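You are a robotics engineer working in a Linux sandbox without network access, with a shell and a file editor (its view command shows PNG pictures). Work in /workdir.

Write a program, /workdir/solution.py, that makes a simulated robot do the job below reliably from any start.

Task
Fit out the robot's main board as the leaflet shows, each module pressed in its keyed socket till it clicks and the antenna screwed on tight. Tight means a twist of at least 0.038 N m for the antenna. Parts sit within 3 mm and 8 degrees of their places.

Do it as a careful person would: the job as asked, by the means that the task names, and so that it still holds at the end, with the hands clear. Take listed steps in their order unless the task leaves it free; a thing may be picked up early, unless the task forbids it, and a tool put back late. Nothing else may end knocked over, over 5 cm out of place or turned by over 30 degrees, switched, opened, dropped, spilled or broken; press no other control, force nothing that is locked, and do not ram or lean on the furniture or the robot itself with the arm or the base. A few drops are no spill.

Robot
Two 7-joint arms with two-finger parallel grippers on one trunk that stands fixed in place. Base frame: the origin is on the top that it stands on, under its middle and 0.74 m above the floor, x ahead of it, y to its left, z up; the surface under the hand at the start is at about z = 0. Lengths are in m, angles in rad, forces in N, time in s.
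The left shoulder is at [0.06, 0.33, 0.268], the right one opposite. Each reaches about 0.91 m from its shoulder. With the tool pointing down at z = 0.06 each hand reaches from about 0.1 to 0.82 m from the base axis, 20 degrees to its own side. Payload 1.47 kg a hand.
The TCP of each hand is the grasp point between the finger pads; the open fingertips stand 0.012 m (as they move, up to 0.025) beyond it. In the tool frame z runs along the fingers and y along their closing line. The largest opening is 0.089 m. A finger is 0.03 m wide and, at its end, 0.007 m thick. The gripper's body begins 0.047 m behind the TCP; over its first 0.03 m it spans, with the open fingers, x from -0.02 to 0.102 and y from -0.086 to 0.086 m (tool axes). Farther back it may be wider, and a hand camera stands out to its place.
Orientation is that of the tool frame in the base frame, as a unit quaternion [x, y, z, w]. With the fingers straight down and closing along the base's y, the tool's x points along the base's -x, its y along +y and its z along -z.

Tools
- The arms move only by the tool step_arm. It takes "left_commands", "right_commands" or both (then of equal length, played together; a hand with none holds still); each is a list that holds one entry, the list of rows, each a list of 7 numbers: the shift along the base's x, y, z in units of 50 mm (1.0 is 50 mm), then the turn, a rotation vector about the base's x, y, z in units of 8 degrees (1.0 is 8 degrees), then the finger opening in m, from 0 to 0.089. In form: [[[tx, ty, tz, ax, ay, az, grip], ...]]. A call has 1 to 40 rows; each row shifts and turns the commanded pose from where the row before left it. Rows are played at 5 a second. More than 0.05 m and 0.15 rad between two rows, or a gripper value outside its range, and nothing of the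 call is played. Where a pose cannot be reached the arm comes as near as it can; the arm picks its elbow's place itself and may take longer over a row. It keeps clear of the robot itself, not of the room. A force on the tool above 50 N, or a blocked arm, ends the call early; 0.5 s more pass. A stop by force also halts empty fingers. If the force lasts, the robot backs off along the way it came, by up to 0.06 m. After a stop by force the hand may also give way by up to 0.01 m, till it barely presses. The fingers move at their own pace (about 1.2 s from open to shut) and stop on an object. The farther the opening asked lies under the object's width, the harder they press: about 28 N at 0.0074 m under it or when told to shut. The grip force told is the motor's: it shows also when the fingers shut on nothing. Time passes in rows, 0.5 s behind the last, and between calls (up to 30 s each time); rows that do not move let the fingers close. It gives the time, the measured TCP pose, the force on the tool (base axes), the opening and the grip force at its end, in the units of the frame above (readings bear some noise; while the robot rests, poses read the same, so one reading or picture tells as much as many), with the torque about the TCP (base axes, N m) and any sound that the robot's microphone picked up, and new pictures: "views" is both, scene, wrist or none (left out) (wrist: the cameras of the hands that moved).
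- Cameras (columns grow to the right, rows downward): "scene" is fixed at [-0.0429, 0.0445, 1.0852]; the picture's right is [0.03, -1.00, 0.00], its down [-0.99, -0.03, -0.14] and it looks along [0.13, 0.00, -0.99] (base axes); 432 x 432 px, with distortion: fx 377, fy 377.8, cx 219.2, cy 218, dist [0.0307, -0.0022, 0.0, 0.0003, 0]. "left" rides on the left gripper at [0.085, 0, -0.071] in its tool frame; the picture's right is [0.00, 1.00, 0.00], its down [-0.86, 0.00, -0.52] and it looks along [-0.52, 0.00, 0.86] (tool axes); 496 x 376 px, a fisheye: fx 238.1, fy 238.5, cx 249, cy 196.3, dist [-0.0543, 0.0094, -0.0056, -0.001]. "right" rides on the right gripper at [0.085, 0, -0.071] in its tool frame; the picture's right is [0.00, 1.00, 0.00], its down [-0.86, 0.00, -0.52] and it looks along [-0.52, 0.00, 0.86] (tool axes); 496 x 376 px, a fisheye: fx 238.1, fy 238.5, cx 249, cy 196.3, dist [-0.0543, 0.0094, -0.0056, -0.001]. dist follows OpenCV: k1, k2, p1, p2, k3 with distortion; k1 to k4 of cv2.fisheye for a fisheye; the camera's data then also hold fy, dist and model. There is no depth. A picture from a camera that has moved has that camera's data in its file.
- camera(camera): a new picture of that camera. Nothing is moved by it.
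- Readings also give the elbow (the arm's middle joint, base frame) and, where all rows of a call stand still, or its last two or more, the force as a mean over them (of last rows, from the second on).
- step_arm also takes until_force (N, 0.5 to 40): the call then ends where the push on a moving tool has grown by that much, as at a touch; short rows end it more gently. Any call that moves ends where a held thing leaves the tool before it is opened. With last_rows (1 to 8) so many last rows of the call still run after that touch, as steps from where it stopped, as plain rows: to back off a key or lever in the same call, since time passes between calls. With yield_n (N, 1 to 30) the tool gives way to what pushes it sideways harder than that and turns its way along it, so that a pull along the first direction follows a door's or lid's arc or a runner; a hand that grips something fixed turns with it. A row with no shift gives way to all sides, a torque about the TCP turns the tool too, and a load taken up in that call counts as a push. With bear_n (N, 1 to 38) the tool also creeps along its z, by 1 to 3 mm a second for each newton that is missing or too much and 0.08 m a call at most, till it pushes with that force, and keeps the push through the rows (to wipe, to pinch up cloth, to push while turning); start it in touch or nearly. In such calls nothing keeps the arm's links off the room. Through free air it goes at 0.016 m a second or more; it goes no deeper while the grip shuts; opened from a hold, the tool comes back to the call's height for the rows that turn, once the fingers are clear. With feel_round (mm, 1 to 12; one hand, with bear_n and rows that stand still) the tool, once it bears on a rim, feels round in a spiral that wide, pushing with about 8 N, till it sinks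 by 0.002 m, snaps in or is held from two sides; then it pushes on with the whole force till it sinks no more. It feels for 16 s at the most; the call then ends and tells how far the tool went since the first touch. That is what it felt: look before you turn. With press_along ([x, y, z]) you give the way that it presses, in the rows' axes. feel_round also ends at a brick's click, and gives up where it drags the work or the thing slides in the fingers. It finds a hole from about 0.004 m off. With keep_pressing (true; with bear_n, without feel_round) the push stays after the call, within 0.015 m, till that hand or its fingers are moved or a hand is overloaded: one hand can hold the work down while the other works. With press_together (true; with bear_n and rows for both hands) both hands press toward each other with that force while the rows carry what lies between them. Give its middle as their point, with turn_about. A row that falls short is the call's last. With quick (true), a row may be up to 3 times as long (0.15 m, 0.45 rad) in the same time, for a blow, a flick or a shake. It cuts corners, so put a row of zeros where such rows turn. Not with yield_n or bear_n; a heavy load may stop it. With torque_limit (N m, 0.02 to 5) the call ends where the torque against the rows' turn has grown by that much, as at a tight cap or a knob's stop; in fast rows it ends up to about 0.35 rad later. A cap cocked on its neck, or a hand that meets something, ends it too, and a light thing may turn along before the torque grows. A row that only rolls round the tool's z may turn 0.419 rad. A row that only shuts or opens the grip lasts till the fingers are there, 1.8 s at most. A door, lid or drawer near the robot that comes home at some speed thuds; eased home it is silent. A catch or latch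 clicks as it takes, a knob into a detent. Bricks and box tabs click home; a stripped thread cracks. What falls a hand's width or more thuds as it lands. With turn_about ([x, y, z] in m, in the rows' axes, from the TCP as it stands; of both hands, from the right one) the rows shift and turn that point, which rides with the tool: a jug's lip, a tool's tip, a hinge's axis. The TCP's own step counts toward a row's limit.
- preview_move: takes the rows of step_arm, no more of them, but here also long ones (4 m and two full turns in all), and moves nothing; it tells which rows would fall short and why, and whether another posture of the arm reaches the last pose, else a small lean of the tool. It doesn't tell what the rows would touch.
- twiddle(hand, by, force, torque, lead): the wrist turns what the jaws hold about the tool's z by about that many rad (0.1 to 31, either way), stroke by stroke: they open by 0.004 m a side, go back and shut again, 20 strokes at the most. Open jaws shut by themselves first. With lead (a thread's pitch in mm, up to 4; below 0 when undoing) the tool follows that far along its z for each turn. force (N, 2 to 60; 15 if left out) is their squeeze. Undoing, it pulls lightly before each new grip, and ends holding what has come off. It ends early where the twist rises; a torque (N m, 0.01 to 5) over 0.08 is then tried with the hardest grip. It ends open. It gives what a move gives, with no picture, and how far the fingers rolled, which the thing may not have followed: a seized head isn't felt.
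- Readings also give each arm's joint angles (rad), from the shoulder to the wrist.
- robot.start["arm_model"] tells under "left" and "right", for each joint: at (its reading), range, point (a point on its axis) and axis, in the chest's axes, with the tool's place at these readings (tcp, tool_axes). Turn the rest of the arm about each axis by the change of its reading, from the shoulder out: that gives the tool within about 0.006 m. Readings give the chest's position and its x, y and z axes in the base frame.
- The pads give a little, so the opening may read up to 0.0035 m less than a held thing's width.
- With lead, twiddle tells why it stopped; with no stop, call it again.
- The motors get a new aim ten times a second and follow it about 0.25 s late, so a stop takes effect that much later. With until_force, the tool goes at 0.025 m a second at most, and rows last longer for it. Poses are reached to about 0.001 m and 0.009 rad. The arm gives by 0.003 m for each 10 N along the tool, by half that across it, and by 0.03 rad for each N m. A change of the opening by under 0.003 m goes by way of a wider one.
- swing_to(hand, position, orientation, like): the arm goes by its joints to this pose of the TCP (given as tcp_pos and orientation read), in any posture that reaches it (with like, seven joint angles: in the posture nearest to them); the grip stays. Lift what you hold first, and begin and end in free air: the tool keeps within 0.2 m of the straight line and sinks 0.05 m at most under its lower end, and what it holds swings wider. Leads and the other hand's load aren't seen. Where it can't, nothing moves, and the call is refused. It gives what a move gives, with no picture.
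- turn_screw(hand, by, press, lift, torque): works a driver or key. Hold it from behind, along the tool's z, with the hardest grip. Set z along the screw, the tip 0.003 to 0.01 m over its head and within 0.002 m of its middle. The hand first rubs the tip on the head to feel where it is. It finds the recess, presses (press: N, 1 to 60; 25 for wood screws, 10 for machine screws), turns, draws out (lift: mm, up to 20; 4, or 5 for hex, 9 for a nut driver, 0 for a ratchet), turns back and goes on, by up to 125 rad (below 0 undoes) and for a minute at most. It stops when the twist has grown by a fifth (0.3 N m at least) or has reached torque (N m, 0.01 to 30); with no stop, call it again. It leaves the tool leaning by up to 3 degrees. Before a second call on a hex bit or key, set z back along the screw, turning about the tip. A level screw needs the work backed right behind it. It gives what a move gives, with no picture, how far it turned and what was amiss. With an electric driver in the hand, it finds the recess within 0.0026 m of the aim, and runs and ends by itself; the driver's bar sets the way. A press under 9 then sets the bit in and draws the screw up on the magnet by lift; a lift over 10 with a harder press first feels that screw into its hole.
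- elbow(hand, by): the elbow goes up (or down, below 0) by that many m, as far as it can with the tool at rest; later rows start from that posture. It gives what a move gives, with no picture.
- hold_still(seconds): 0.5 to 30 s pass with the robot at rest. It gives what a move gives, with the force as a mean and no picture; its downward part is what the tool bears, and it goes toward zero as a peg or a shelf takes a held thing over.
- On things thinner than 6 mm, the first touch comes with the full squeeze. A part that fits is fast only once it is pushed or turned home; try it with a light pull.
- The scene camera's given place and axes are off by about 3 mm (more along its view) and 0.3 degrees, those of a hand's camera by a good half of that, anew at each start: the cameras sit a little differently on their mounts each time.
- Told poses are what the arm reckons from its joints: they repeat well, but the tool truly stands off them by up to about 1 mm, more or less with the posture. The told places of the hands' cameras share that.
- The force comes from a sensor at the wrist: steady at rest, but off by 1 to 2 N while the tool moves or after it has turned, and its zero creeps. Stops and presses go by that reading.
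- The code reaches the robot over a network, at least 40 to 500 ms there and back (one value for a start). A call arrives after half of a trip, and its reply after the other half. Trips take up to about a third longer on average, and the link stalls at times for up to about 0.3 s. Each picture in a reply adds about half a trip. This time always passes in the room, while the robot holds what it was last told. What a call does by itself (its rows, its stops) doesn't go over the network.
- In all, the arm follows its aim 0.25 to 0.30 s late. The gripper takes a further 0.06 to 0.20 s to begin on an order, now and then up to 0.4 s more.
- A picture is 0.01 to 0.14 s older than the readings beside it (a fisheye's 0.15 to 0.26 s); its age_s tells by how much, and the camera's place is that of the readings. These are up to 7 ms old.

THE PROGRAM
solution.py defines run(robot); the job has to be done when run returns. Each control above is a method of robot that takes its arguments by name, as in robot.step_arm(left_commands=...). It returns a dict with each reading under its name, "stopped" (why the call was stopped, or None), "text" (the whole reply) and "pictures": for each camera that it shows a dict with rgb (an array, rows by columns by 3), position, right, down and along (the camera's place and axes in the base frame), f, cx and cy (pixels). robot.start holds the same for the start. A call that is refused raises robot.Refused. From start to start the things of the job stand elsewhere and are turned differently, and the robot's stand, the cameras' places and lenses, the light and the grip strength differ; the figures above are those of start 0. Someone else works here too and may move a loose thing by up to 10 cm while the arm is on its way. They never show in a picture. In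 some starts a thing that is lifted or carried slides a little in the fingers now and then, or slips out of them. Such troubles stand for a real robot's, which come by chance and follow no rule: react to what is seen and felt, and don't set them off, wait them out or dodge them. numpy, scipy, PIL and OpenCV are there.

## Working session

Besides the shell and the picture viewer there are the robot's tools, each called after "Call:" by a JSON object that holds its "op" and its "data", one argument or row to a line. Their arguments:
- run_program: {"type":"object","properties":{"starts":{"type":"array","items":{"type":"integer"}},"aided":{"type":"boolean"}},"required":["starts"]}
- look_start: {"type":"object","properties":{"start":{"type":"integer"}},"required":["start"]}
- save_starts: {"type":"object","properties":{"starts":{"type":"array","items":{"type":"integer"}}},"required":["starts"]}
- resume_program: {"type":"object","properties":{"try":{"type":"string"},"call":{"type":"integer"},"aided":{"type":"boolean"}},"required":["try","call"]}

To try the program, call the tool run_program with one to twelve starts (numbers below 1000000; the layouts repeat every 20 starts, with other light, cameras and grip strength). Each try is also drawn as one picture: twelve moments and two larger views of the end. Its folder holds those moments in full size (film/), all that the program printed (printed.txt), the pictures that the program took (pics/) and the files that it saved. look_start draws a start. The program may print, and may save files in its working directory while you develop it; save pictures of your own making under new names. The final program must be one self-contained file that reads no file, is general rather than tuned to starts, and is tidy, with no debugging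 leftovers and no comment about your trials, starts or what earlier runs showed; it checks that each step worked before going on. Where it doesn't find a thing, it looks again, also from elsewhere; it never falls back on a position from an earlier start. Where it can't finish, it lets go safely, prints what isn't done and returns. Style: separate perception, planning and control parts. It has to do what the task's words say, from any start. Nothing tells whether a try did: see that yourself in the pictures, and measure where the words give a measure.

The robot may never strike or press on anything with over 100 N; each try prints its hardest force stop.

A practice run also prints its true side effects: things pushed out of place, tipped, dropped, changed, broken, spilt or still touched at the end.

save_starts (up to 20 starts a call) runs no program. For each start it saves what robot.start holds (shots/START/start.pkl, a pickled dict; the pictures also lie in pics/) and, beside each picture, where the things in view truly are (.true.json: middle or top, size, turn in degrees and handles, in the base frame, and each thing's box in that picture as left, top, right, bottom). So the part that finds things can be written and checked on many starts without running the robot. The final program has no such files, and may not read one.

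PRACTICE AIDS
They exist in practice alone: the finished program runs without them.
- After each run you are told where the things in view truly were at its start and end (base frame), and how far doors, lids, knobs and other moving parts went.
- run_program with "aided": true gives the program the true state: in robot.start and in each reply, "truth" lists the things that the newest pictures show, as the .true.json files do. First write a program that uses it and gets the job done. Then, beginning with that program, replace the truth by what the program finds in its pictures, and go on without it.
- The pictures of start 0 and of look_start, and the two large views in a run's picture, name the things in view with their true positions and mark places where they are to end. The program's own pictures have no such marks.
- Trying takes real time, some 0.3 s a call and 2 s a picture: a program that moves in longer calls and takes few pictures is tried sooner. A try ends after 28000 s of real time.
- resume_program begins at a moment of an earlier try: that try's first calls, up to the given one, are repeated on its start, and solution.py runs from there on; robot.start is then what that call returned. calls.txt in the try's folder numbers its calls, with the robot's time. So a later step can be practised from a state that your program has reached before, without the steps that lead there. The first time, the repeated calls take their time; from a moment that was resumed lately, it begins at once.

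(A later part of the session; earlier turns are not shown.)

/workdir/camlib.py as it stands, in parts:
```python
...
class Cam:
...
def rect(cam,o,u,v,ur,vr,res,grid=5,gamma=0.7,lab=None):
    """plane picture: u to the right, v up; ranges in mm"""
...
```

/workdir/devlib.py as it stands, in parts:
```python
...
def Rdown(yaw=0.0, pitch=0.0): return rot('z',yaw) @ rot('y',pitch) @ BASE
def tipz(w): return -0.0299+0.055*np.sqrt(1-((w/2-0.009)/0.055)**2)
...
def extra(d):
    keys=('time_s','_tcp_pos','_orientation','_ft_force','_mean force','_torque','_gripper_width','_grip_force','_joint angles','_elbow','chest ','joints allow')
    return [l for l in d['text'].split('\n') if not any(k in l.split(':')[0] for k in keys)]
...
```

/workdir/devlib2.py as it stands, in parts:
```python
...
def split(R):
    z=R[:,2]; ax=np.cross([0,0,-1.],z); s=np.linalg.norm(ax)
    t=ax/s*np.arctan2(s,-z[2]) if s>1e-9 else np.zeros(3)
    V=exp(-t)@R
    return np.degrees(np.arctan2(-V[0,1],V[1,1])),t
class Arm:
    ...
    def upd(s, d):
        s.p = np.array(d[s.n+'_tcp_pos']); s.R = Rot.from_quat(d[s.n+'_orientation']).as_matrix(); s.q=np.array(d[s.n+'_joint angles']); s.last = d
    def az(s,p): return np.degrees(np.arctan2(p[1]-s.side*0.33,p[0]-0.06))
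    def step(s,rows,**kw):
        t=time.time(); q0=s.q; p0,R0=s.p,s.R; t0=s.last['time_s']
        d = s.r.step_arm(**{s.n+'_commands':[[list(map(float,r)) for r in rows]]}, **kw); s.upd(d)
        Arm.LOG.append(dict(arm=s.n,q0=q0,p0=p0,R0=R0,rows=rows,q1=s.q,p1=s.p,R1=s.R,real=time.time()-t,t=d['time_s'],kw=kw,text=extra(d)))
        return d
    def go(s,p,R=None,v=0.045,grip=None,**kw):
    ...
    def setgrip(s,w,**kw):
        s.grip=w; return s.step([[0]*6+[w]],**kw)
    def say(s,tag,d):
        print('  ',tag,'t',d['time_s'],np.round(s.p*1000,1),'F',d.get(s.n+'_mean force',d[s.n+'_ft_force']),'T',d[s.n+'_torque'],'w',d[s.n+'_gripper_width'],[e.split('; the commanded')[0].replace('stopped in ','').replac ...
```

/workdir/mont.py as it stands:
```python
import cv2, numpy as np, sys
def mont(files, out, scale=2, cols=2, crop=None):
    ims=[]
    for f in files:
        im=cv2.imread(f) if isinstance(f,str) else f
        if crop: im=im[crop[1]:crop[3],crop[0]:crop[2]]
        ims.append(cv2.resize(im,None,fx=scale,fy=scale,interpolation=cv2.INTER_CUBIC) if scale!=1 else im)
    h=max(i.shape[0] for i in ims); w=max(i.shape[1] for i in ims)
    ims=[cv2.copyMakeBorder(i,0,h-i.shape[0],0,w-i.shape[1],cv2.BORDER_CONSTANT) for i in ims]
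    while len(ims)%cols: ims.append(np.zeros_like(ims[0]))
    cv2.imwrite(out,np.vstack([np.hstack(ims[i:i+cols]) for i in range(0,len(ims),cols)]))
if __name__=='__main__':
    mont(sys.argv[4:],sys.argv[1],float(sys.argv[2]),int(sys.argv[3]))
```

```bash
cd /workdir; head -12 runs/008_start9/printed.txt | cut -c1-260; python3 -c "
import cv2,glob,pickle,numpy as np
from mont import mont
log=pickle.load(open('runs/008_start9/log.pkl','rb'))
gam=lambda im:(255*(im/255.)**0.8).astype(np.uint8)
mont([gam(cv2.rotate(l[4]['rgb'][:,:,::-1].copy(),cv2.ROTATE_180)) for l in log if l[0]!='board' and not(('pre' in l[0] or 'held' in l[0]) and 'ant' not in l[0])],'v/a.png',1.8,7,crop=(175,60,325,260))
M,_=pickle.load(open('runs/008_start9/moves.pkl','rb'))
t=0
for m in M[:40]:
    print(m['arm'][0],len(m['rows']),'sim %.1f real %.1f'%(m['t']-t,m['real']),np.round(m['p1'],2),np.round(m['q1'],2),list(m['kw'])); t=m['t']
"
```

```text
   gyro module t 26.0 [393.3 -78.5  34.4] F [-1.1, -4.82, 6.92] T [0.67, -0.05, -0.02] w 0.0161 
   expect rim at tcp z 67.4
   touch t 35.9 [333.6  49.5  67. ] F [0.4, -1.0, 0.0] T [-0.02, 0.02, 0.0] w 0.0161 ['row 4 (right hand): force']
   feel t 43.9 [332.  49.  61.] F [-2.1, -1.96, 7.81] T [-0.01, 0.0, -0.01] w 0.0161 ['the right tool went since the first touch: [-0.0014, -0.0007, -0.0051]', 'heard: snap', 'row 3 (right hand): it sank and bears again, or is held from two sides']
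   open t 45.4 [332.   49.   60.9] F [0.12, -0.04, 0.05] T [-0.01, 0.01, 0.0] w 0.024 
[([0.334, 0.05, 0.034], -90.0, 1, [0.026, 0.042])]
   processor board t 55.0 [ 503.6 -228.5   35.4] F [-0.84, -4.54, 5.0] T [0.66, -0.06, -0.01] w 0.0461 
   expect rim at tcp z 68.4
   touch t 65.1 [333.6  50.4  67.2] F [0.1, -0.4, 0.4] T [-0.01, 0.0, 0.0] w 0.0461 ['row 6 (right hand): force']
   feel t 67.8 [332.7  49.6  62.1] F [-2.12, -2.18, 8.56] T [0.0, -0.01, -0.01] w 0.0461 ['the right tool went since the first touch: [-0.001, -0.0012, -0.0051]', 'heard: snap', 'row 3 (right hand): it sank and bears again, or is held from two sides']
   open t 69.0 [332.7  49.6  62. ] F [-0.11, 0.12, 0.06] T [-0.04, -0.02, -0.01] w 0.0535 
[([0.334, 0.05, 0.04], -90.0, 0, [0.027, 0.053])]
l 12 sim 3.1 real 1.6 [0.3  0.55 0.3 ] [-0.03 -0.63 -0.54  2.3  -0.32  1.41 -2.  ] []
r 7 sim 2.1 real 2.2 [0.35 0.05 0.11] [ 1.1   0.31 -0.28  1.99  0.31  1.06 -2.5 ] ['views']
r 2 sim 1.0 real 1.5 [0.35 0.05 0.07] [ 1.21  0.27 -0.3   2.2   0.13  0.69 -2.32] ['views']
r 14 sim 3.6 real 2.7 [0.33 0.03 0.11] [ 1.3   0.02 -0.41  2.46  0.36  0.49 -0.98] ['views']
r 2 sim 1.0 real 1.6 [0.33 0.03 0.07] [ 1.4   0.21 -0.47  2.3   0.16  0.66 -0.77] ['views']
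r 14 sim 3.5 real 2.8 [0.31 0.05 0.11] [ 1.68  0.08 -0.62  2.38 -0.34  0.6   1.34] ['views']
r 2 sim 1.1 real 1.4 [0.31 0.05 0.07] [ 1.59  0.24 -0.61  2.28  0.22  0.67  0.82] ['views']
r 14 sim 3.7 real 2.6 [0.33 0.07 0.11] [ 1.8   0.51 -0.86  1.91  0.25  1.13  2.39] ['views']
r 2 sim 1.1 real 1.4 [0.33 0.07 0.08] [ 1.76  0.39 -0.81  2.16  0.41  0.75  2.25] ['views']
r 12 sim 3.1 real 1.5 [ 0.39 -0.08  0.13] [ 1.49 -0.05 -0.84  2.39 -0.05  0.78  0.6 ] []
r 3 sim 1.2 real 1.7 [ 0.39 -0.08  0.04] [ 1.47  0.29 -0.79  2.42  0.4   0.55  0.27] ['views']
r 1 sim 1.5 real 1.1 [ 0.39 -0.08  0.03] [ 1.46  0.29 -0.78  2.42  0.4   0.55  0.27] []
r 3 sim 1.4 real 1.9 [ 0.39 -0.08  0.13] [ 1.58 -0.05 -0.93  2.38 -0.06  0.8   0.6 ] ['views']
r 22 sim 5.1 real 4.0 [0.33 0.05 0.13] [ 1.59  0.16 -0.66  2.19  0.13  0.84 -2.29] []
r 2 sim 1.0 real 1.3 [0.33 0.05 0.08] [ 1.59  0.28 -0.66  2.23  0.26  0.71 -2.39] []
r 1 sim 0.9 real 1.6 [0.33 0.05 0.07] [ 1.58  0.3  -0.64  2.23  0.28  0.68 -2.4 ] ['views']
r 12 sim 1.5 real 1.2 [0.33 0.05 0.07] [ 1.58  0.31 -0.64  2.24  0.29  0.68 -2.4 ] ['until_force']
r 3 sim 8.0 real 7.1 [0.33 0.05 0.06] [ 1.54  0.3  -0.6   2.26  0.3   0.64 -2.41] ['bear_n', 'feel_round']
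r 1 sim 1.5 real 1.7 [0.33 0.05 0.06] [ 1.54  0.3  -0.6   2.26  0.3   0.64 -2.41] []
r 2 sim 1.1 real 1.7 [0.33 0.05 0.13] [ 1.57  0.15 -0.64  2.2   0.12  0.83 -2.29] ['views']
r 22 sim 5.1 real 3.6 [ 0.5  -0.23  0.13] [ 1.34  0.2  -1.14  2.23  0.25  0.84 -0.04] []
r 3 sim 1.4 real 2.6 [ 0.5  -0.23  0.04] [ 1.08  0.44 -0.85  2.27  0.57  0.64 -0.27] ['views']
r 1 sim 2.0 real 1.7 [ 0.5  -0.23  0.04] [ 1.09  0.44 -0.85  2.28  0.57  0.64 -0.27] []
r 3 sim 1.2 real 2.4 [ 0.5  -0.23  0.13] [ 1.33  0.2  -1.13  2.23  0.24  0.84 -0.04] ['views']
r 22 sim 5.1 real 6.3 [0.33 0.05 0.13] [ 1.61  0.16 -0.68  2.19  0.14  0.83 -2.3 ] []
r 2 sim 1.0 real 1.7 [0.33 0.05 0.08] [ 1.56  0.27 -0.62  2.23  0.24  0.7  -2.37] []
r 1 sim 0.8 real 1.8 [0.33 0.05 0.07] [ 1.55  0.29 -0.61  2.23  0.25  0.68 -2.38] ['views']
r 12 sim 2.0 real 2.0 [0.33 0.05 0.07] [ 1.54  0.3  -0.6   2.23  0.26  0.67 -2.38] ['until_force']
r 3 sim 2.7 real 3.4 [0.33 0.05 0.06] [ 1.52  0.31 -0.57  2.24  0.28  0.67 -2.4 ] ['bear_n', 'feel_round']
r 1 sim 1.2 real 1.4 [0.33 0.05 0.06] [ 1.52  0.31 -0.58  2.24  0.28  0.67 -2.4 ] []
r 2 sim 1.1 real 1.7 [0.33 0.05 0.13] [ 1.55  0.14 -0.61  2.2   0.12  0.83 -2.29] ['views']
r 22 sim 5.1 real 2.8 [ 0.48 -0.02  0.13] [ 1.58  0.52 -1.07  1.96  0.55  0.99  0.17] []
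r 3 sim 1.2 real 1.9 [ 0.48 -0.03  0.03] [ 1.46  0.68 -0.89  2.01  0.74  0.81  0.04] ['views']
r 1 sim 1.5 real 0.9 [ 0.48 -0.03  0.03] [ 1.46  0.68 -0.89  2.01  0.74  0.81  0.04] []
r 3 sim 1.2 real 2.1 [ 0.48 -0.03  0.13] [ 1.6   0.52 -1.09  1.98  0.55  0.98  0.16] ['views']
r 4 sim 1.5 real 1.4 [0.33 0.05 0.13] [ 2.13  0.37 -1.25  2.17  0.46  0.9   0.61] []
r 1 sim 0.9 real 1.2 [0.33 0.05 0.1 ] [ 2.06  0.44 -1.16  2.19  0.56  0.85  0.54] []
r 1 sim 0.8 real 1.9 [0.33 0.05 0.09] [ 2.05  0.46 -1.14  2.19  0.57  0.83  0.54] ['views']
r 12 sim 2.1 real 1.9 [0.33 0.05 0.09] [ 2.03  0.47 -1.13  2.2   0.58  0.82  0.53] ['until_force']
r 3 sim 17.2 real 19.2 [0.33 0.06 0.09] [ 1.99  0.45 -1.07  2.18  0.55  0.81  0.58] ['bear_n', 'feel_round']
```

View /workdir/v/a.png

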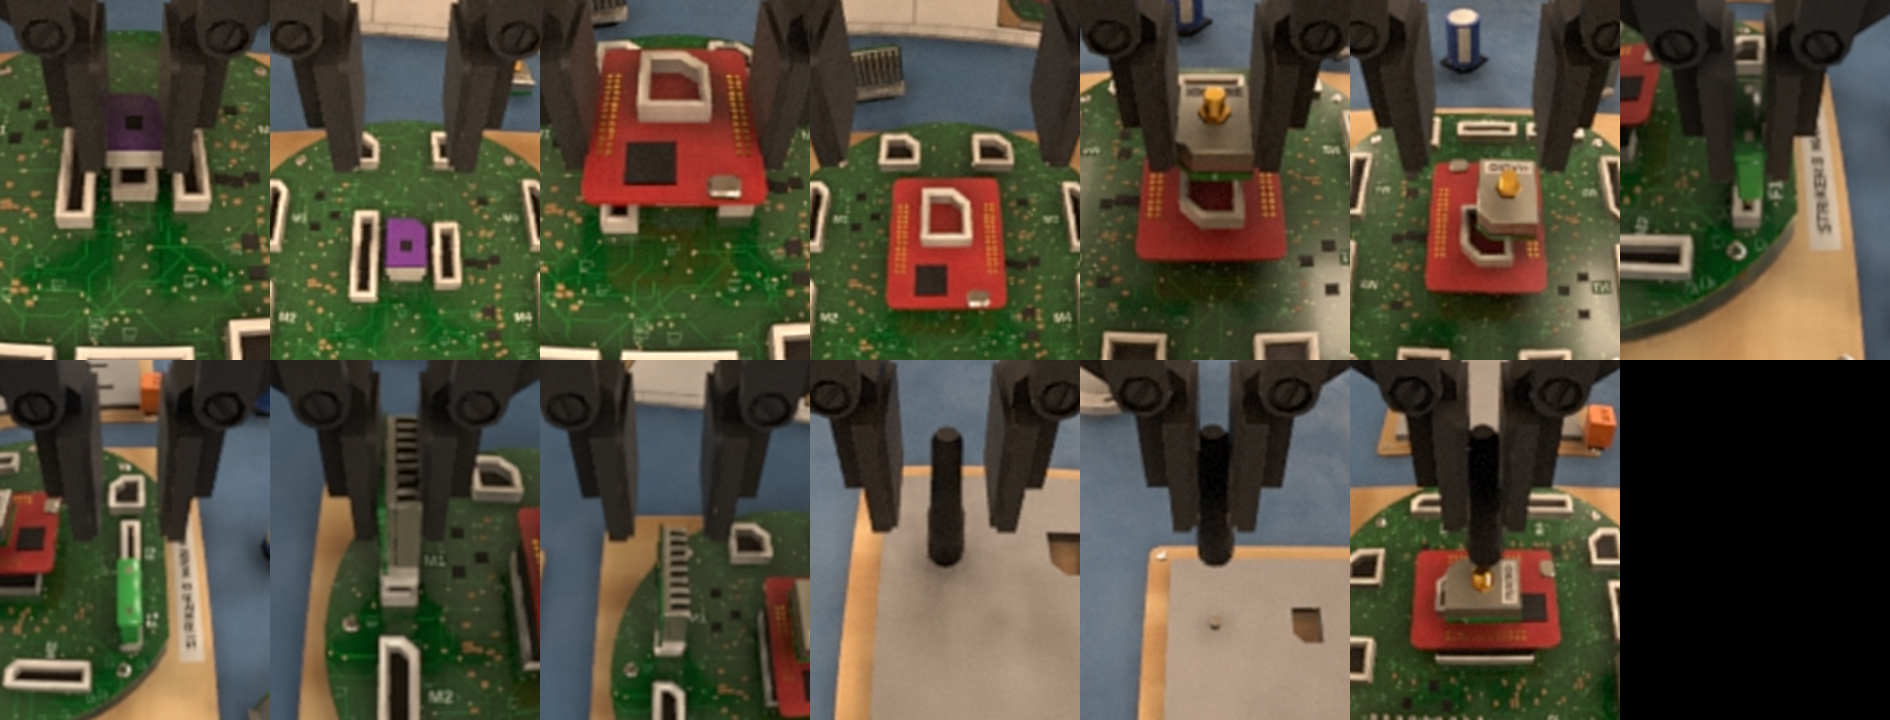

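```bash
cd /workdir && python3 -c "
import pickle,numpy as np,cv2
from camlib import *; from mont import mont; from devlib import *
log=pickle.load(open('runs/008_start9/log.pkl','rb'))
g=lambda n:[l for l in log if l[0]==n][0]
ims=[]
c=Cam(g('processor board done')[4])
ims.append(rect(c,[0.334,0.05,0.047],[0,-1,0],[1,0,0],(-35,35),(-35,35),8,grid=2,lab=10))
ims.append(rect(c,[0.334,0.05,0.053],[0,-1,0],[1,0,0],(-35,35),(-35,35),8,grid=2,lab=10))
l=g('antenna held'); c=Cam(l[4]); R=l[2]
ims.append(rect(c,l[1]-[0,0,0.0555],R[:,1],[0,0,1],(-35,35),(-10,60),8,grid=2,lab=10))
log6=pickle.load(open('runs/006_start9/log.pkl','rb'))
pb=[l for l in log6 if l[0]=='processor board']
for i in (1,3):
  l=pb[i]; c=Cam(l[4]); R=l[2]; d=R.T@(c.pos-l[1]); s=np.sign(d[0])
  ims.append(rect(c,l[1]+R[:,0]*s*0.018,np.cross(-R[:,2],s*R[:,0]),-R[:,2],(-35,35),(-45,25),8,grid=2,lab=10))
l=g('driver card done'); c=Cam(l[4])
ims.append(rect(c,[0.334,0.05+0.023,0.047],[-1,0,0],[0,0,1],(-35,35),(-40,30),8,grid=2,lab=10))
l=g('antenna hover'); c=Cam(l[4]); print(c.pos)
ims[-1]=rect(c,[0.334,0.05-0.023,0.047],[1,0,0],[0,0,1],(-35,35),(-40,30),8,grid=2,lab=10)
mont(ims,'v/a.png',1,3)
"
```

```text
[0.3356 0.1341 0.2058]
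```

View /workdir/v/a.png

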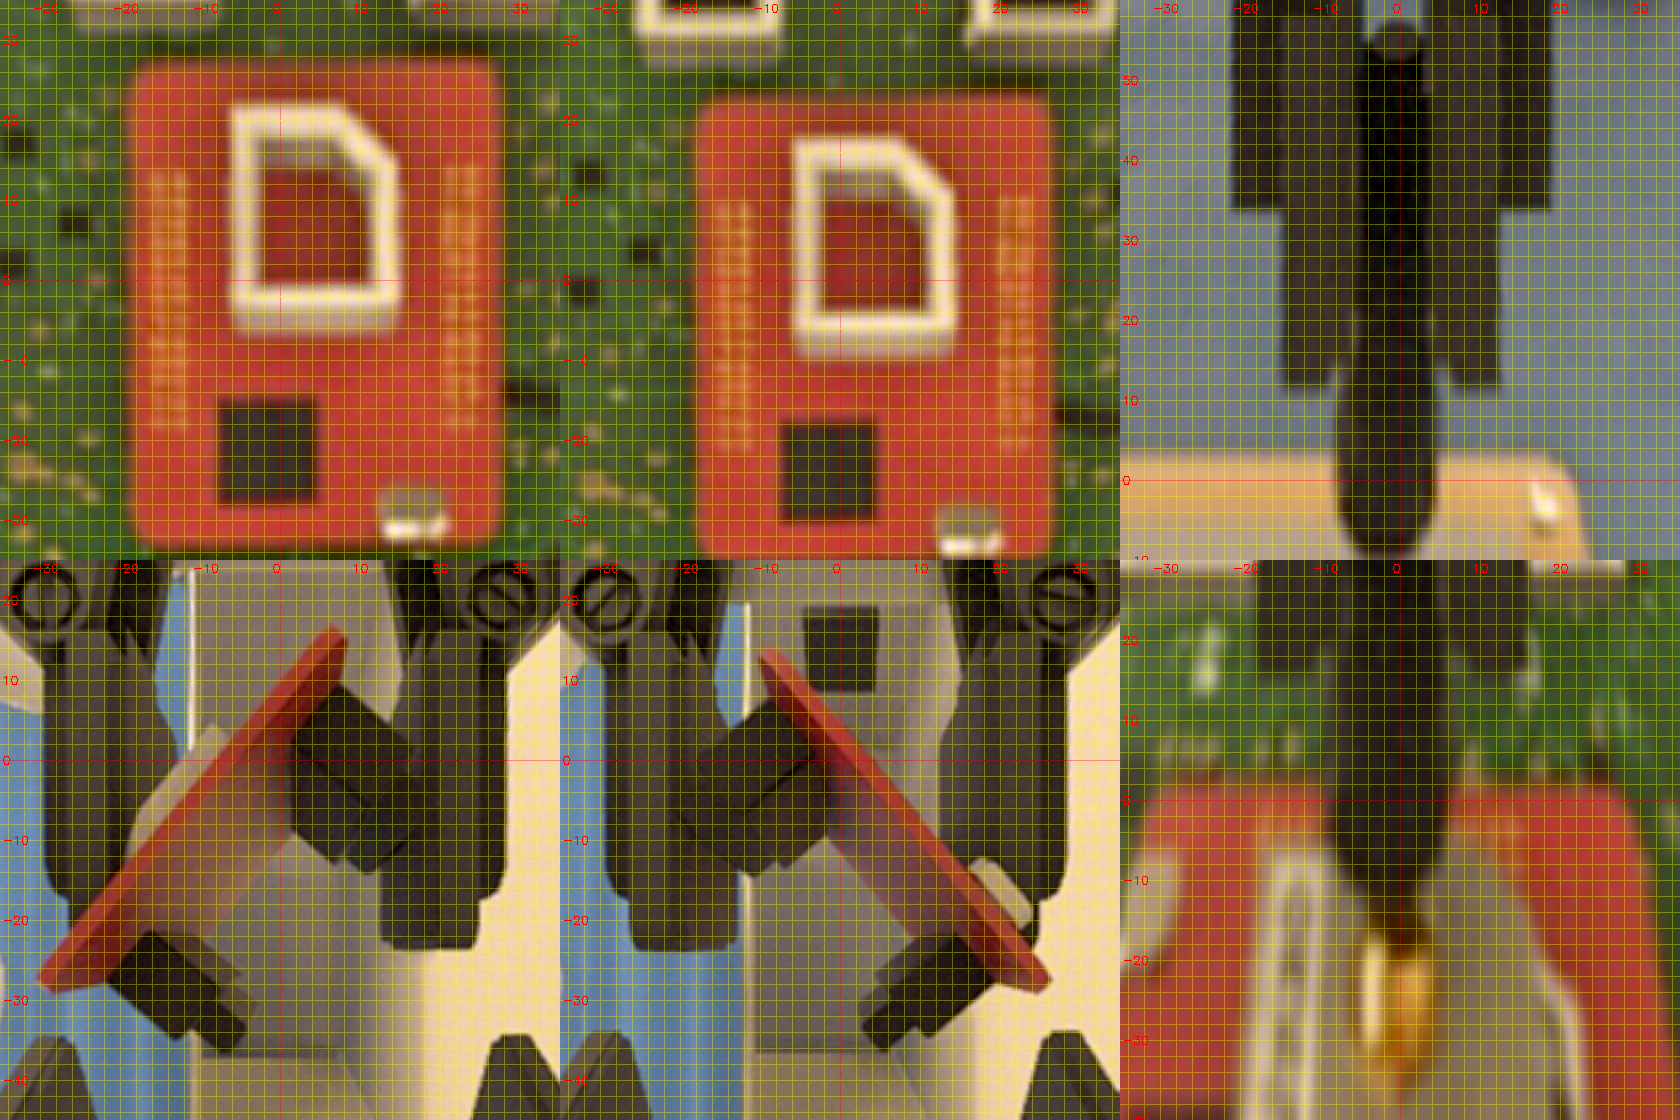

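```bash
cd /workdir
cat > solution.py <<'EOF'
import sys; sys.path.insert(0,'/workdir')
from devlib2 import *
def run(robot):
    L, Rr = Arm(robot,'left'), Arm(robot,'right'); a=Rr
    log=[]; B=np.array([0.33,0.05,0])
    truth=[dict(name='radio module',centre=[0.479,-0.026,0.013],size=[0.022,0.028,0.026],yaw=-85,foot_top_z=[0,0.026]),dict(name='antenna',centre=[0.302,-0.249,0.038],size=[0.013,0.013,0.055],yaw=-90,foot_top_z=[0.011,0.066])]
    def keep(tag):
        d=a.step([[0]*6+[a.grip]],views='wrist'); log.append((tag,a.p,a.R,d[a.n+'_gripper_width'],d['pictures'][a.n])); pickle.dump(log,open('log.pkl','wb')); return d
    def tr(name): print('     ',[(t['centre'],t['yaw'],t['tilt'],t['foot_top_z'],{k:v for k,v in t.items() if k not in('name','centre','yaw','tilt','foot_top_z','size')}) for t in a.last['truth'] if t['name']==name])
    def pick(name,axis,depth):
        t=[t for t in truth if t['name']==name][0]
        c=np.array(t['centre']); w=t['size'][axis]; yaw=t['yaw']+(90 if axis==0 else 0)
        if abs((yaw-a.az(c)+180)%360-180)<40: yaw+=180
        zt=t['foot_top_z'][1]-depth+tipz(w); a.grip=min(0.089,w+0.012)
        a.go([c[0],c[1],0.13],Rdown(yaw)); a.go([c[0],c[1],zt],Rdown(yaw)); a.say(name,a.setgrip(0.0))
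        off=a.p[2]-t['foot_top_z'][0]
        a.go([c[0],c[1],0.13],Rdown(yaw))
        return yaw-t['yaw']-90, off, w
    yaw,off,w=pick('radio module',0,0.016); rim=0.053
    p=B+[0.012,0,0]; R=Rdown(yaw)
    a.go(p+[0,0,0.13],R); a.go(p+[0,0,rim+off+0.012],R); a.go(p+[0,0,rim+off+0.003],R); keep('radio hover')
    a.say('touch',a.step([[0,0,-0.02,0,0,0,0]]*12,until_force=3))
    a.say('feel',a.step([[0]*7]*3,bear_n=15,feel_round=3))
    a.say('open',a.setgrip(w+0.008)); a.go(p+[0,0,0.13],R); keep('radio done'); tr('radio module')
    yaw,off,w=pick('antenna',0,0.051)
    R=Rdown(20)
    a.go(p+[0,0,0.16],R); a.go(p+[0,0,0.073+off+0.004],R); keep('antenna hover'); tr('antenna')
    print('post top at tcp z',0.073+off)
    a.say('touch',a.step([[0,0,-0.02,0,0,0,0]]*14,until_force=2)); keep('antenna touch'); tr('antenna')
    a.say('feel',a.step([[0]*7]*3,bear_n=5,feel_round=2)); keep('antenna feel'); tr('antenna')
    for i in range(5):
        a.say('turn',a.step([[0,0,0,0,0,-1.0,0]]*7+[[0]*7]*2,bear_n=3,torque_limit=0.05))
    keep('antenna turned'); tr('antenna')
EOF
```

```text
(no output)
```

Call:
{"op": "resume_program", "data": {
  "try": "runs/008_start9",
  "call": 31,
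  "aided": true
}}

```text
start 9: the program ran to its end; ended at 136 s after 30 calls; force stops 0; side effects: mod antenna is still touched; picture: runs/009_start9/film.png
truly, at the start (base frame, m): gyro module middle [0.393, -0.079, 0.008], turned 95.0 degrees; processor board middle [0.504, -0.228, 0.013], turned 95.0 degrees; fuse middle [0.091, 0.189, 0.014], turned -119.0 degrees; fuse middle [0.461, 0.206, 0.014], turned -135.0 degrees; relay middle [0.253, -0.098, 0.018], turned -95.0 degrees; capacitor middle [0.164, -0.107, 0.023], turned -83.0 degrees; capacitor middle [0.183, 0.034, 0.023], turned -39.0 degrees; driver card middle [0.523, 0.341, 0.021], turned 15.0 degrees; driver card middle [0.467, 0.098, 0.021], turned -172.0 degrees; driver card middle [0.195, 0.126, 0.021], turned 102.0 degrees; driver card middle [0.129, 0.139, 0.021], turned 35.0 degrees; radio module middle [0.479, -0.026, 0.013], turned -85.0 degrees; antenna middle [0.302, -0.249, 0.038], turned -90.0 degrees; leaflet middle [0.636, 0.063, 0.133], turned -98.0 degrees
truly, at the end (base frame, m): gyro module middle [0.334, 0.05, 0.034], turned -90.0 degrees; processor board middle [0.334, 0.05, 0.04], turned -90.0 degrees; fuse middle [0.091, 0.189, 0.014], turned -119.0 degrees; fuse middle [0.461, 0.206, 0.014], turned -135.0 degrees; relay middle [0.253, -0.098, 0.018], turned -95.0 degrees; capacitor middle [0.164, -0.107, 0.023], turned -83.0 degrees; capacitor middle [0.183, 0.034, 0.023], turned -39.0 degrees; driver card middle [0.523, 0.341, 0.021], turned 15.0 degrees; driver card middle [0.467, 0.098, 0.021], turned -172.0 degrees; driver card middle [0.195, 0.126, 0.021], turned 102.0 degrees; driver card middle [0.129, 0.139, 0.021], turned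 35.0 degrees; radio module middle [0.342, 0.051, 0.061], turned -90.0 degrees; antenna middle [0.341, 0.052, 0.097], turned -170.0 degrees; leaflet middle [0.636, 0.063, 0.133], turned -98.0 degrees
   radio module t 77.6 [478.9 -26.5  34.4] F [-0.85, -4.34, 4.94] T [0.64, -0.08, -0.01] w 0.0221 
   touch t 84.9 [341.9  49.7  86.7] F [0.2, -0.1, -0.6] T [0.0, 0.0, 0.01] w 0.0221 ['row 7 (right hand): force']
   feel t 93.7 [341.   49.3  81.2] F [0.14, -0.96, 7.57] T [-0.03, 0.04, 0.0] w 0.0221 ['the right tool went since the first touch: [-0.001, -0.0006, -0.0043]', 'heard: snap', 'row 3 (right hand): it sank and bears again, or is held from two sides']
   open t 95.3 [341.   49.2  81.1] F [0.1, 0.11, -0.15] T [-0.01, 0.03, 0.0] w 0.03 
      [([0.342, 0.05, 0.06], -90.0, 1, [0.047, 0.073], {})]
   antenna t 101.9 [ 302.1 -249.    40.7] F [0.14, 0.02, -0.11] T [0.01, 0.01, 0.0] w 0.0127 
      [([0.343, 0.051, 0.105], 110.0, 0, [0.077, 0.132], {})]
post top at tcp z 0.1027
   touch t 112.4 [342.6  50.2 103.3] F [0.1, 0.1, 0.3] T [0.0, 0.01, -0.01] w 0.0127 ['row 6 (right hand): force']
      [([0.344, 0.051, 0.101], 110.0, 0, [0.073, 0.128], {})]
   feel t 121.5 [340.8  50.3  98.9] F [0.05, 0.03, 4.71] T [0.02, -0.03, -0.01] w 0.0127 ['the right tool went since the first touch: [-0.002, -0.0001, -0.0041]', 'row 3 (right hand): it sank and bears again, or is held from two sides']
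      [([0.342, 0.051, 0.097], 110.0, 2, [0.069, 0.124], {})]
   turn t 124.8 [341.3  50.4  98.8] F [1.3, -0.43, 1.99] T [0.36, -0.12, -0.01] w 0.0127 
   turn t 127.2 [341.8  49.7  98.7] F [2.64, -2.33, 2.71] T [0.67, -0.25, -0.02] w 0.0127 
   turn t 129.7 [342.   48.9  98.7] F [2.55, -5.79, 2.3] T [0.7, -0.22, -0.02] w 0.0127 
   turn t 132.1 [341.1  48.9  98.7] F [-0.13, -7.96, 1.78] T [0.64, -0.14, 0.0] w 0.0127 
   turn t 134.9 [340.6  49.8  98.9] F [-2.08, -6.74, 4.21] T [0.51, 0.0, 0.01] w 0.0127 
      [([0.341, 0.052, 0.097], -170.0, 3, [0.069, 0.124], {})]
```

```bash
cd /workdir && tail -14 runs/009_start9/calls.txt | tr '\n' ';'; cat > solution.py <<'EOF'
import sys; sys.path.insert(0,'/workdir')
from devlib2 import *
def run(robot):
    a=Arm(robot,'right'); a.grip=0.0
    def tr():
        d=robot.camera(camera='right'); print('     ',[(t['centre'],t['yaw'],t['tilt'],t['foot_top_z']) for t in d['truth'] if t['name'] in('antenna','radio module')])
    a.say('start',robot.start)
    for i in range(4):
        t=time.time(); d=robot.twiddle(hand='right',by=6.3,force=15,torque=0.05,lead=0.7); a.upd(d); a.say('twiddle',d); print(a.q[6],time.time()-t); tr()
        if 'twist' in d['text'] and 'no stop' not in d['text'] and i>1: break
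EOF
```

```text
48 102.9 s step_arm;49 108.5 s step_arm;50 109.8 s step_arm;51 110.6 s step_arm;52 112.4 s step_arm;53 113.2 s step_arm;54 121.5 s step_arm;55 122.3 s step_arm;56 124.8 s step_arm;57 127.2 s step_arm;58 129.7 s step_arm;59 132.1 s step_arm;60 134.9 s step_arm;61 135.8 s step_arm;
```

Call:
{"op": "resume_program", "data": {
  "try": "runs/009_start9",
  "call": 55,
  "aided": true
}}

```text
start 9: the program ran to its end; ended at 206 s after 6 calls; force stops 0; side effects: none; picture: runs/010_start9/film.png
truly, at the start (base frame, m): gyro module middle [0.393, -0.079, 0.008], turned 95.0 degrees; processor board middle [0.504, -0.228, 0.013], turned 95.0 degrees; fuse middle [0.091, 0.189, 0.014], turned -119.0 degrees; fuse middle [0.461, 0.206, 0.014], turned -135.0 degrees; relay middle [0.253, -0.098, 0.018], turned -95.0 degrees; capacitor middle [0.164, -0.107, 0.023], turned -83.0 degrees; capacitor middle [0.183, 0.034, 0.023], turned -39.0 degrees; driver card middle [0.523, 0.341, 0.021], turned 15.0 degrees; driver card middle [0.467, 0.098, 0.021], turned -172.0 degrees; driver card middle [0.195, 0.126, 0.021], turned 102.0 degrees; driver card middle [0.129, 0.139, 0.021], turned 35.0 degrees; radio module middle [0.479, -0.026, 0.013], turned -85.0 degrees; antenna middle [0.302, -0.249, 0.038], turned -90.0 degrees; leaflet middle [0.636, 0.063, 0.133], turned -98.0 degrees
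truly, at the end (base frame, m): processor board middle [0.334, 0.05, 0.04], turned -90.0 degrees; fuse middle [0.091, 0.189, 0.014], turned -119.0 degrees; fuse middle [0.461, 0.206, 0.014], turned -135.0 degrees; relay middle [0.253, -0.098, 0.018], turned -95.0 degrees; capacitor middle [0.164, -0.107, 0.023], turned -83.0 degrees; capacitor middle [0.183, 0.034, 0.023], turned -39.0 degrees; driver card middle [0.523, 0.341, 0.021], turned 15.0 degrees; driver card middle [0.467, 0.098, 0.021], turned -172.0 degrees; driver card middle [0.195, 0.126, 0.021], turned 102.0 degrees; driver card middle [0.129, 0.139, 0.021], turned 35.0 degrees; radio module middle [0.342, 0.05, 0.06], turned -91.0 degrees; antenna middle [0.342, 0.051, 0.095], turned 114.0 degrees; leaflet middle [0.636, 0.063, 0.133], turned -98.0 degrees
   start t 122.3 [340.8  50.2  98.8] F [0.04, -0.55, 0.55] T [0.03, -0.03, -0.01] w 0.0127 
   twiddle t 141.4 [341.   50.3  98.2] F [-1.01, -5.1, 5.7] T [0.76, -0.09, -0.02] w 0.0199 ['fingers rolled: 6.301', 'strokes: 3']
1.147 23.30379343032837
      [([0.342, 0.05, 0.06], -89.0, 2, [0.047, 0.074]), ([0.342, 0.051, 0.096], 109.0, 2, [0.068, 0.124])]
   twiddle t 169.8 [341.9  50.4  97. ] F [-0.98, -5.0, 5.65] T [0.74, -0.08, -0.01] w 0.0199 ['fingers rolled: 6.301', 'strokes: 4']
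1.175 24.239306688308716
      [([0.342, 0.05, 0.06], -90.0, 1, [0.047, 0.073]), ([0.342, 0.051, 0.095], 108.0, 1, [0.068, 0.123])]
   twiddle t 205.4 [341.4  50.3  97.7] F [-1.04, -4.02, 4.54] T [0.6, -0.08, -0.01] w 0.0204 ['fingers rolled: 5.55', 'strokes: 5', 'stopped: the twist at the wrist rose to the torque asked for']
0.148 31.950335025787354
      [([0.342, 0.05, 0.06], -91.0, 1, [0.047, 0.074]), ([0.342, 0.051, 0.095], 114.0, 1, [0.067, 0.122])]
```

```bash
cd /workdir
cat > solution.py <<'EOF'
import sys; sys.path.insert(0,'/workdir')
from devlib2 import *
def run(robot):
    d=robot.hold_still(seconds=0.5); robot.start.update(d)
    a=Arm(robot,'right'); a.grip=0.0
    def tr():
        d=robot.camera(camera='right'); print('     ',[(t['centre'],t['yaw'],t['tilt']) for t in d['truth'] if t['name'] in('antenna','radio module')])
    a.setgrip(0.0); a.say('shut',a.step([[0]*7]*3)); tr()
    for i in range(30):
        k=0.25 if i<10 else 0.8
        d=a.step([[0,0,0,0,0,-k,0]]+[[0]*7]*2); print(i,'yaw %.1f'%split(a.R)[0],d['right_torque'],d['right_ft_force'],d.get('right_mean force'),extra(d))
        if i%10==9: tr()
        if extra(d): break
    tr()
EOF
```

```text
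(no output)
```

Call:
{"op": "resume_program", "data": {
  "try": "runs/010_start9",
  "call": 60,
  "aided": true
}}

```text
start 9: the program ran to its end; ended at 247 s after 38 calls; force stops 0; side effects: mod antenna is still touched; picture: runs/011_start9/film.png
truly, at the start (base frame, m): gyro module middle [0.393, -0.079, 0.008], turned 95.0 degrees; processor board middle [0.504, -0.228, 0.013], turned 95.0 degrees; fuse middle [0.091, 0.189, 0.014], turned -119.0 degrees; fuse middle [0.461, 0.206, 0.014], turned -135.0 degrees; relay middle [0.253, -0.098, 0.018], turned -95.0 degrees; capacitor middle [0.164, -0.107, 0.023], turned -83.0 degrees; capacitor middle [0.183, 0.034, 0.023], turned -39.0 degrees; driver card middle [0.523, 0.341, 0.021], turned 15.0 degrees; driver card middle [0.467, 0.098, 0.021], turned -172.0 degrees; driver card middle [0.195, 0.126, 0.021], turned 102.0 degrees; driver card middle [0.129, 0.139, 0.021], turned 35.0 degrees; radio module middle [0.479, -0.026, 0.013], turned -85.0 degrees; antenna middle [0.302, -0.249, 0.038], turned -90.0 degrees; leaflet middle [0.636, 0.063, 0.133], turned -98.0 degrees
truly, at the end (base frame, m): processor board middle [0.334, 0.05, 0.04], turned -90.0 degrees; fuse middle [0.091, 0.189, 0.014], turned -119.0 degrees; fuse middle [0.461, 0.206, 0.014], turned -135.0 degrees; relay middle [0.253, -0.098, 0.018], turned -95.0 degrees; capacitor middle [0.164, -0.107, 0.023], turned -83.0 degrees; capacitor middle [0.183, 0.034, 0.023], turned -39.0 degrees; driver card middle [0.523, 0.341, 0.021], turned 15.0 degrees; driver card middle [0.467, 0.098, 0.021], turned -172.0 degrees; driver card middle [0.195, 0.126, 0.021], turned 102.0 degrees; driver card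 middle [0.129, 0.139, 0.021], turned 35.0 degrees; radio module middle [0.342, 0.05, 0.06], turned -94.0 degrees; antenna middle [0.342, 0.051, 0.094], turned 105.0 degrees; leaflet middle [0.636, 0.063, 0.133], turned -98.0 degrees
, -0.09, 0.04] [-0.8, -4.1, 4.4] [-0.87, -4.23, 4.51] []
1 yaw -100.6 [0.61, -0.11, 0.04] [-0.8, -4.2, 4.6] [-0.75, -4.34, 4.61] []
2 yaw -102.5 [0.6, -0.1, 0.06] [-1.0, -4.2, 4.6] [-0.89, -4.44, 4.54] []
3 yaw -104.4 [0.62, -0.09, 0.09] [-0.9, -4.5, 4.7] [-0.99, -4.53, 4.68] []
4 yaw -106.3 [0.65, -0.08, 0.14] [-1.1, -4.5, 4.7] [-1.08, -4.48, 4.83] []
5 yaw -108.2 [0.65, -0.15, 0.08] [-1.0, -4.6, 4.8] [-0.97, -4.61, 4.86] []
6 yaw -110.4 [0.63, -0.13, 0.08] [-1.1, -4.9, 5.0] [-1.0, -4.78, 5.23] []
7 yaw -112.3 [0.67, -0.09, 0.07] [-1.0, -5.2, 5.0] [-1.04, -5.07, 5.14] []
8 yaw -114.6 [0.6, -0.13, 0.08] [0.0, -6.7, 5.3] [-0.05, -6.52, 5.38] []
9 yaw -116.4 [0.67, -0.11, 0.09] [-1.0, -5.2, 5.0] [-0.9, -5.49, 5.1] []
      [([0.342, 0.05, 0.06], -94.0, 1), ([0.342, 0.051, 0.095], 105.0, 2)]
10 yaw -122.8 [0.61, -0.13, 0.08] [-0.7, -6.0, 7.7] [-0.38, -6.43, 7.61] []
11 yaw -128.9 [0.69, -0.13, 0.12] [-0.8, -5.9, 8.4] [-0.96, -5.9, 8.14] []
12 yaw -135.8 [0.73, -0.22, 0.09] [0.9, -3.8, 7.7] [0.55, -4.42, 7.65] []
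13 yaw -142.1 [0.74, -0.27, 0.04] [1.9, -5.5, 8.3] [2.11, -5.39, 8.04] []
14 yaw -148.6 [0.65, -0.2, 0.07] [0.4, -6.7, 9.3] [0.67, -6.54, 9.31] []
15 yaw -154.8 [0.67, -0.18, 0.13] [0.9, -6.8, 9.3] [1.01, -6.8, 9.34] []
16 yaw -161.1 [0.67, -0.17, 0.11] [0.4, -6.9, 9.8] [0.62, -6.97, 9.6] []
17 yaw -167.7 [0.71, -0.18, 0.07] [1.6, -5.4, 8.3] [1.51, -5.71, 8.6] []
18 yaw -174.2 [0.69, -0.16, 0.03] [0.4, -7.3, 9.5] [0.54, -7.35, 9.55] []
19 yaw 179.2 [0.7, -0.21, 0.08] [1.9, -7.2, 9.1] [2.11, -7.3, 9.16] []
      [([0.342, 0.05, 0.06], -95.0, 1), ([0.341, 0.051, 0.094], 105.0, 1)]
20 yaw 173.0 [0.66, -0.14, 0.1] [1.2, -8.5, 9.6] [1.26, -8.82, 9.7] []
21 yaw 166.8 [0.67, -0.13, 0.08] [0.1, -6.5, 9.4] [0.09, -6.8, 9.55] []
22 yaw 160.1 [0.71, -0.1, 0.04] [0.6, -7.2, 9.5] [0.44, -7.16, 9.53] []
23 yaw 153.9 [0.65, -0.08, 0.03] [-1.0, -7.9, 10.5] [-0.85, -8.07, 10.69] []
24 yaw 147.6 [0.67, -0.14, 0.08] [0.4, -7.6, 9.5] [0.25, -7.76, 9.59] []
25 yaw 141.1 [0.7, -0.08, 0.12] [-0.9, -5.9, 8.8] [-0.86, -6.32, 8.91] []
26 yaw 134.9 [0.62, -0.09, 0.08] [-1.1, -8.6, 10.2] [-1.05, -8.53, 10.12] []
27 yaw 128.3 [0.58, -0.1, 0.02] [-1.1, -7.6, 9.5] [-1.05, -7.69, 9.71] []
28 yaw 121.8 [0.62, -0.08, 0.06] [-0.3, -4.9, 8.5] [-0.9, -5.51, 8.77] []
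29 yaw 115.7 [0.65, -0.11, 0.12] [-0.2, -4.7, 8.2] [-0.06, -4.74, 8.31] []
      [([0.342, 0.05, 0.06], -94.0, 1), ([0.342, 0.051, 0.094], 105.0, 1)]
      [([0.342, 0.05, 0.06], -94.0, 1), ([0.342, 0.051, 0.094], 105.0, 1)]
```

```bash
cd /workdir
python3 -c "
import pickle,numpy as np,cv2,json
from camlib import *; from mont import mont
ims=[]
for s,c in ((0,'right'),(9,'right'),(8,'left'),(3,'scene'),(13,'scene'),(8,'scene')):
    d=pickle.load(open(f'shots/{s}/start.pkl','rb'))
    T=[t for cc in ('scene','left','right') for t in json.load(open(f'shots/{s}/pics/000_{cc}.true.json'))['things']]
    a=[t for t in T if t['name']=='antenna'][0]['centre']; B=np.array([a[0]+0.028,a[1]+0.299,0.004])
    ims.append(rect(Cam(d['pictures'][c]),B,[0,-1,0],[1,0,0],(-380,380),(-130,130),1.25,grid=20,lab=40))
mont(ims,'v/a.png',1,2)
ims=[]
for s in (0,3,8,13,14,17):
    d=pickle.load(open(f'shots/{s}/start.pkl','rb'))
    ims.append(rect(Cam(d['pictures']['scene']),[0,0,0],[0,-1,0],[1,0,0],(-420,420),(-250,200),0.75,grid=50,lab=100))
mont(ims,'v/b.png',1,3)
"
```

```text
(no output)
```

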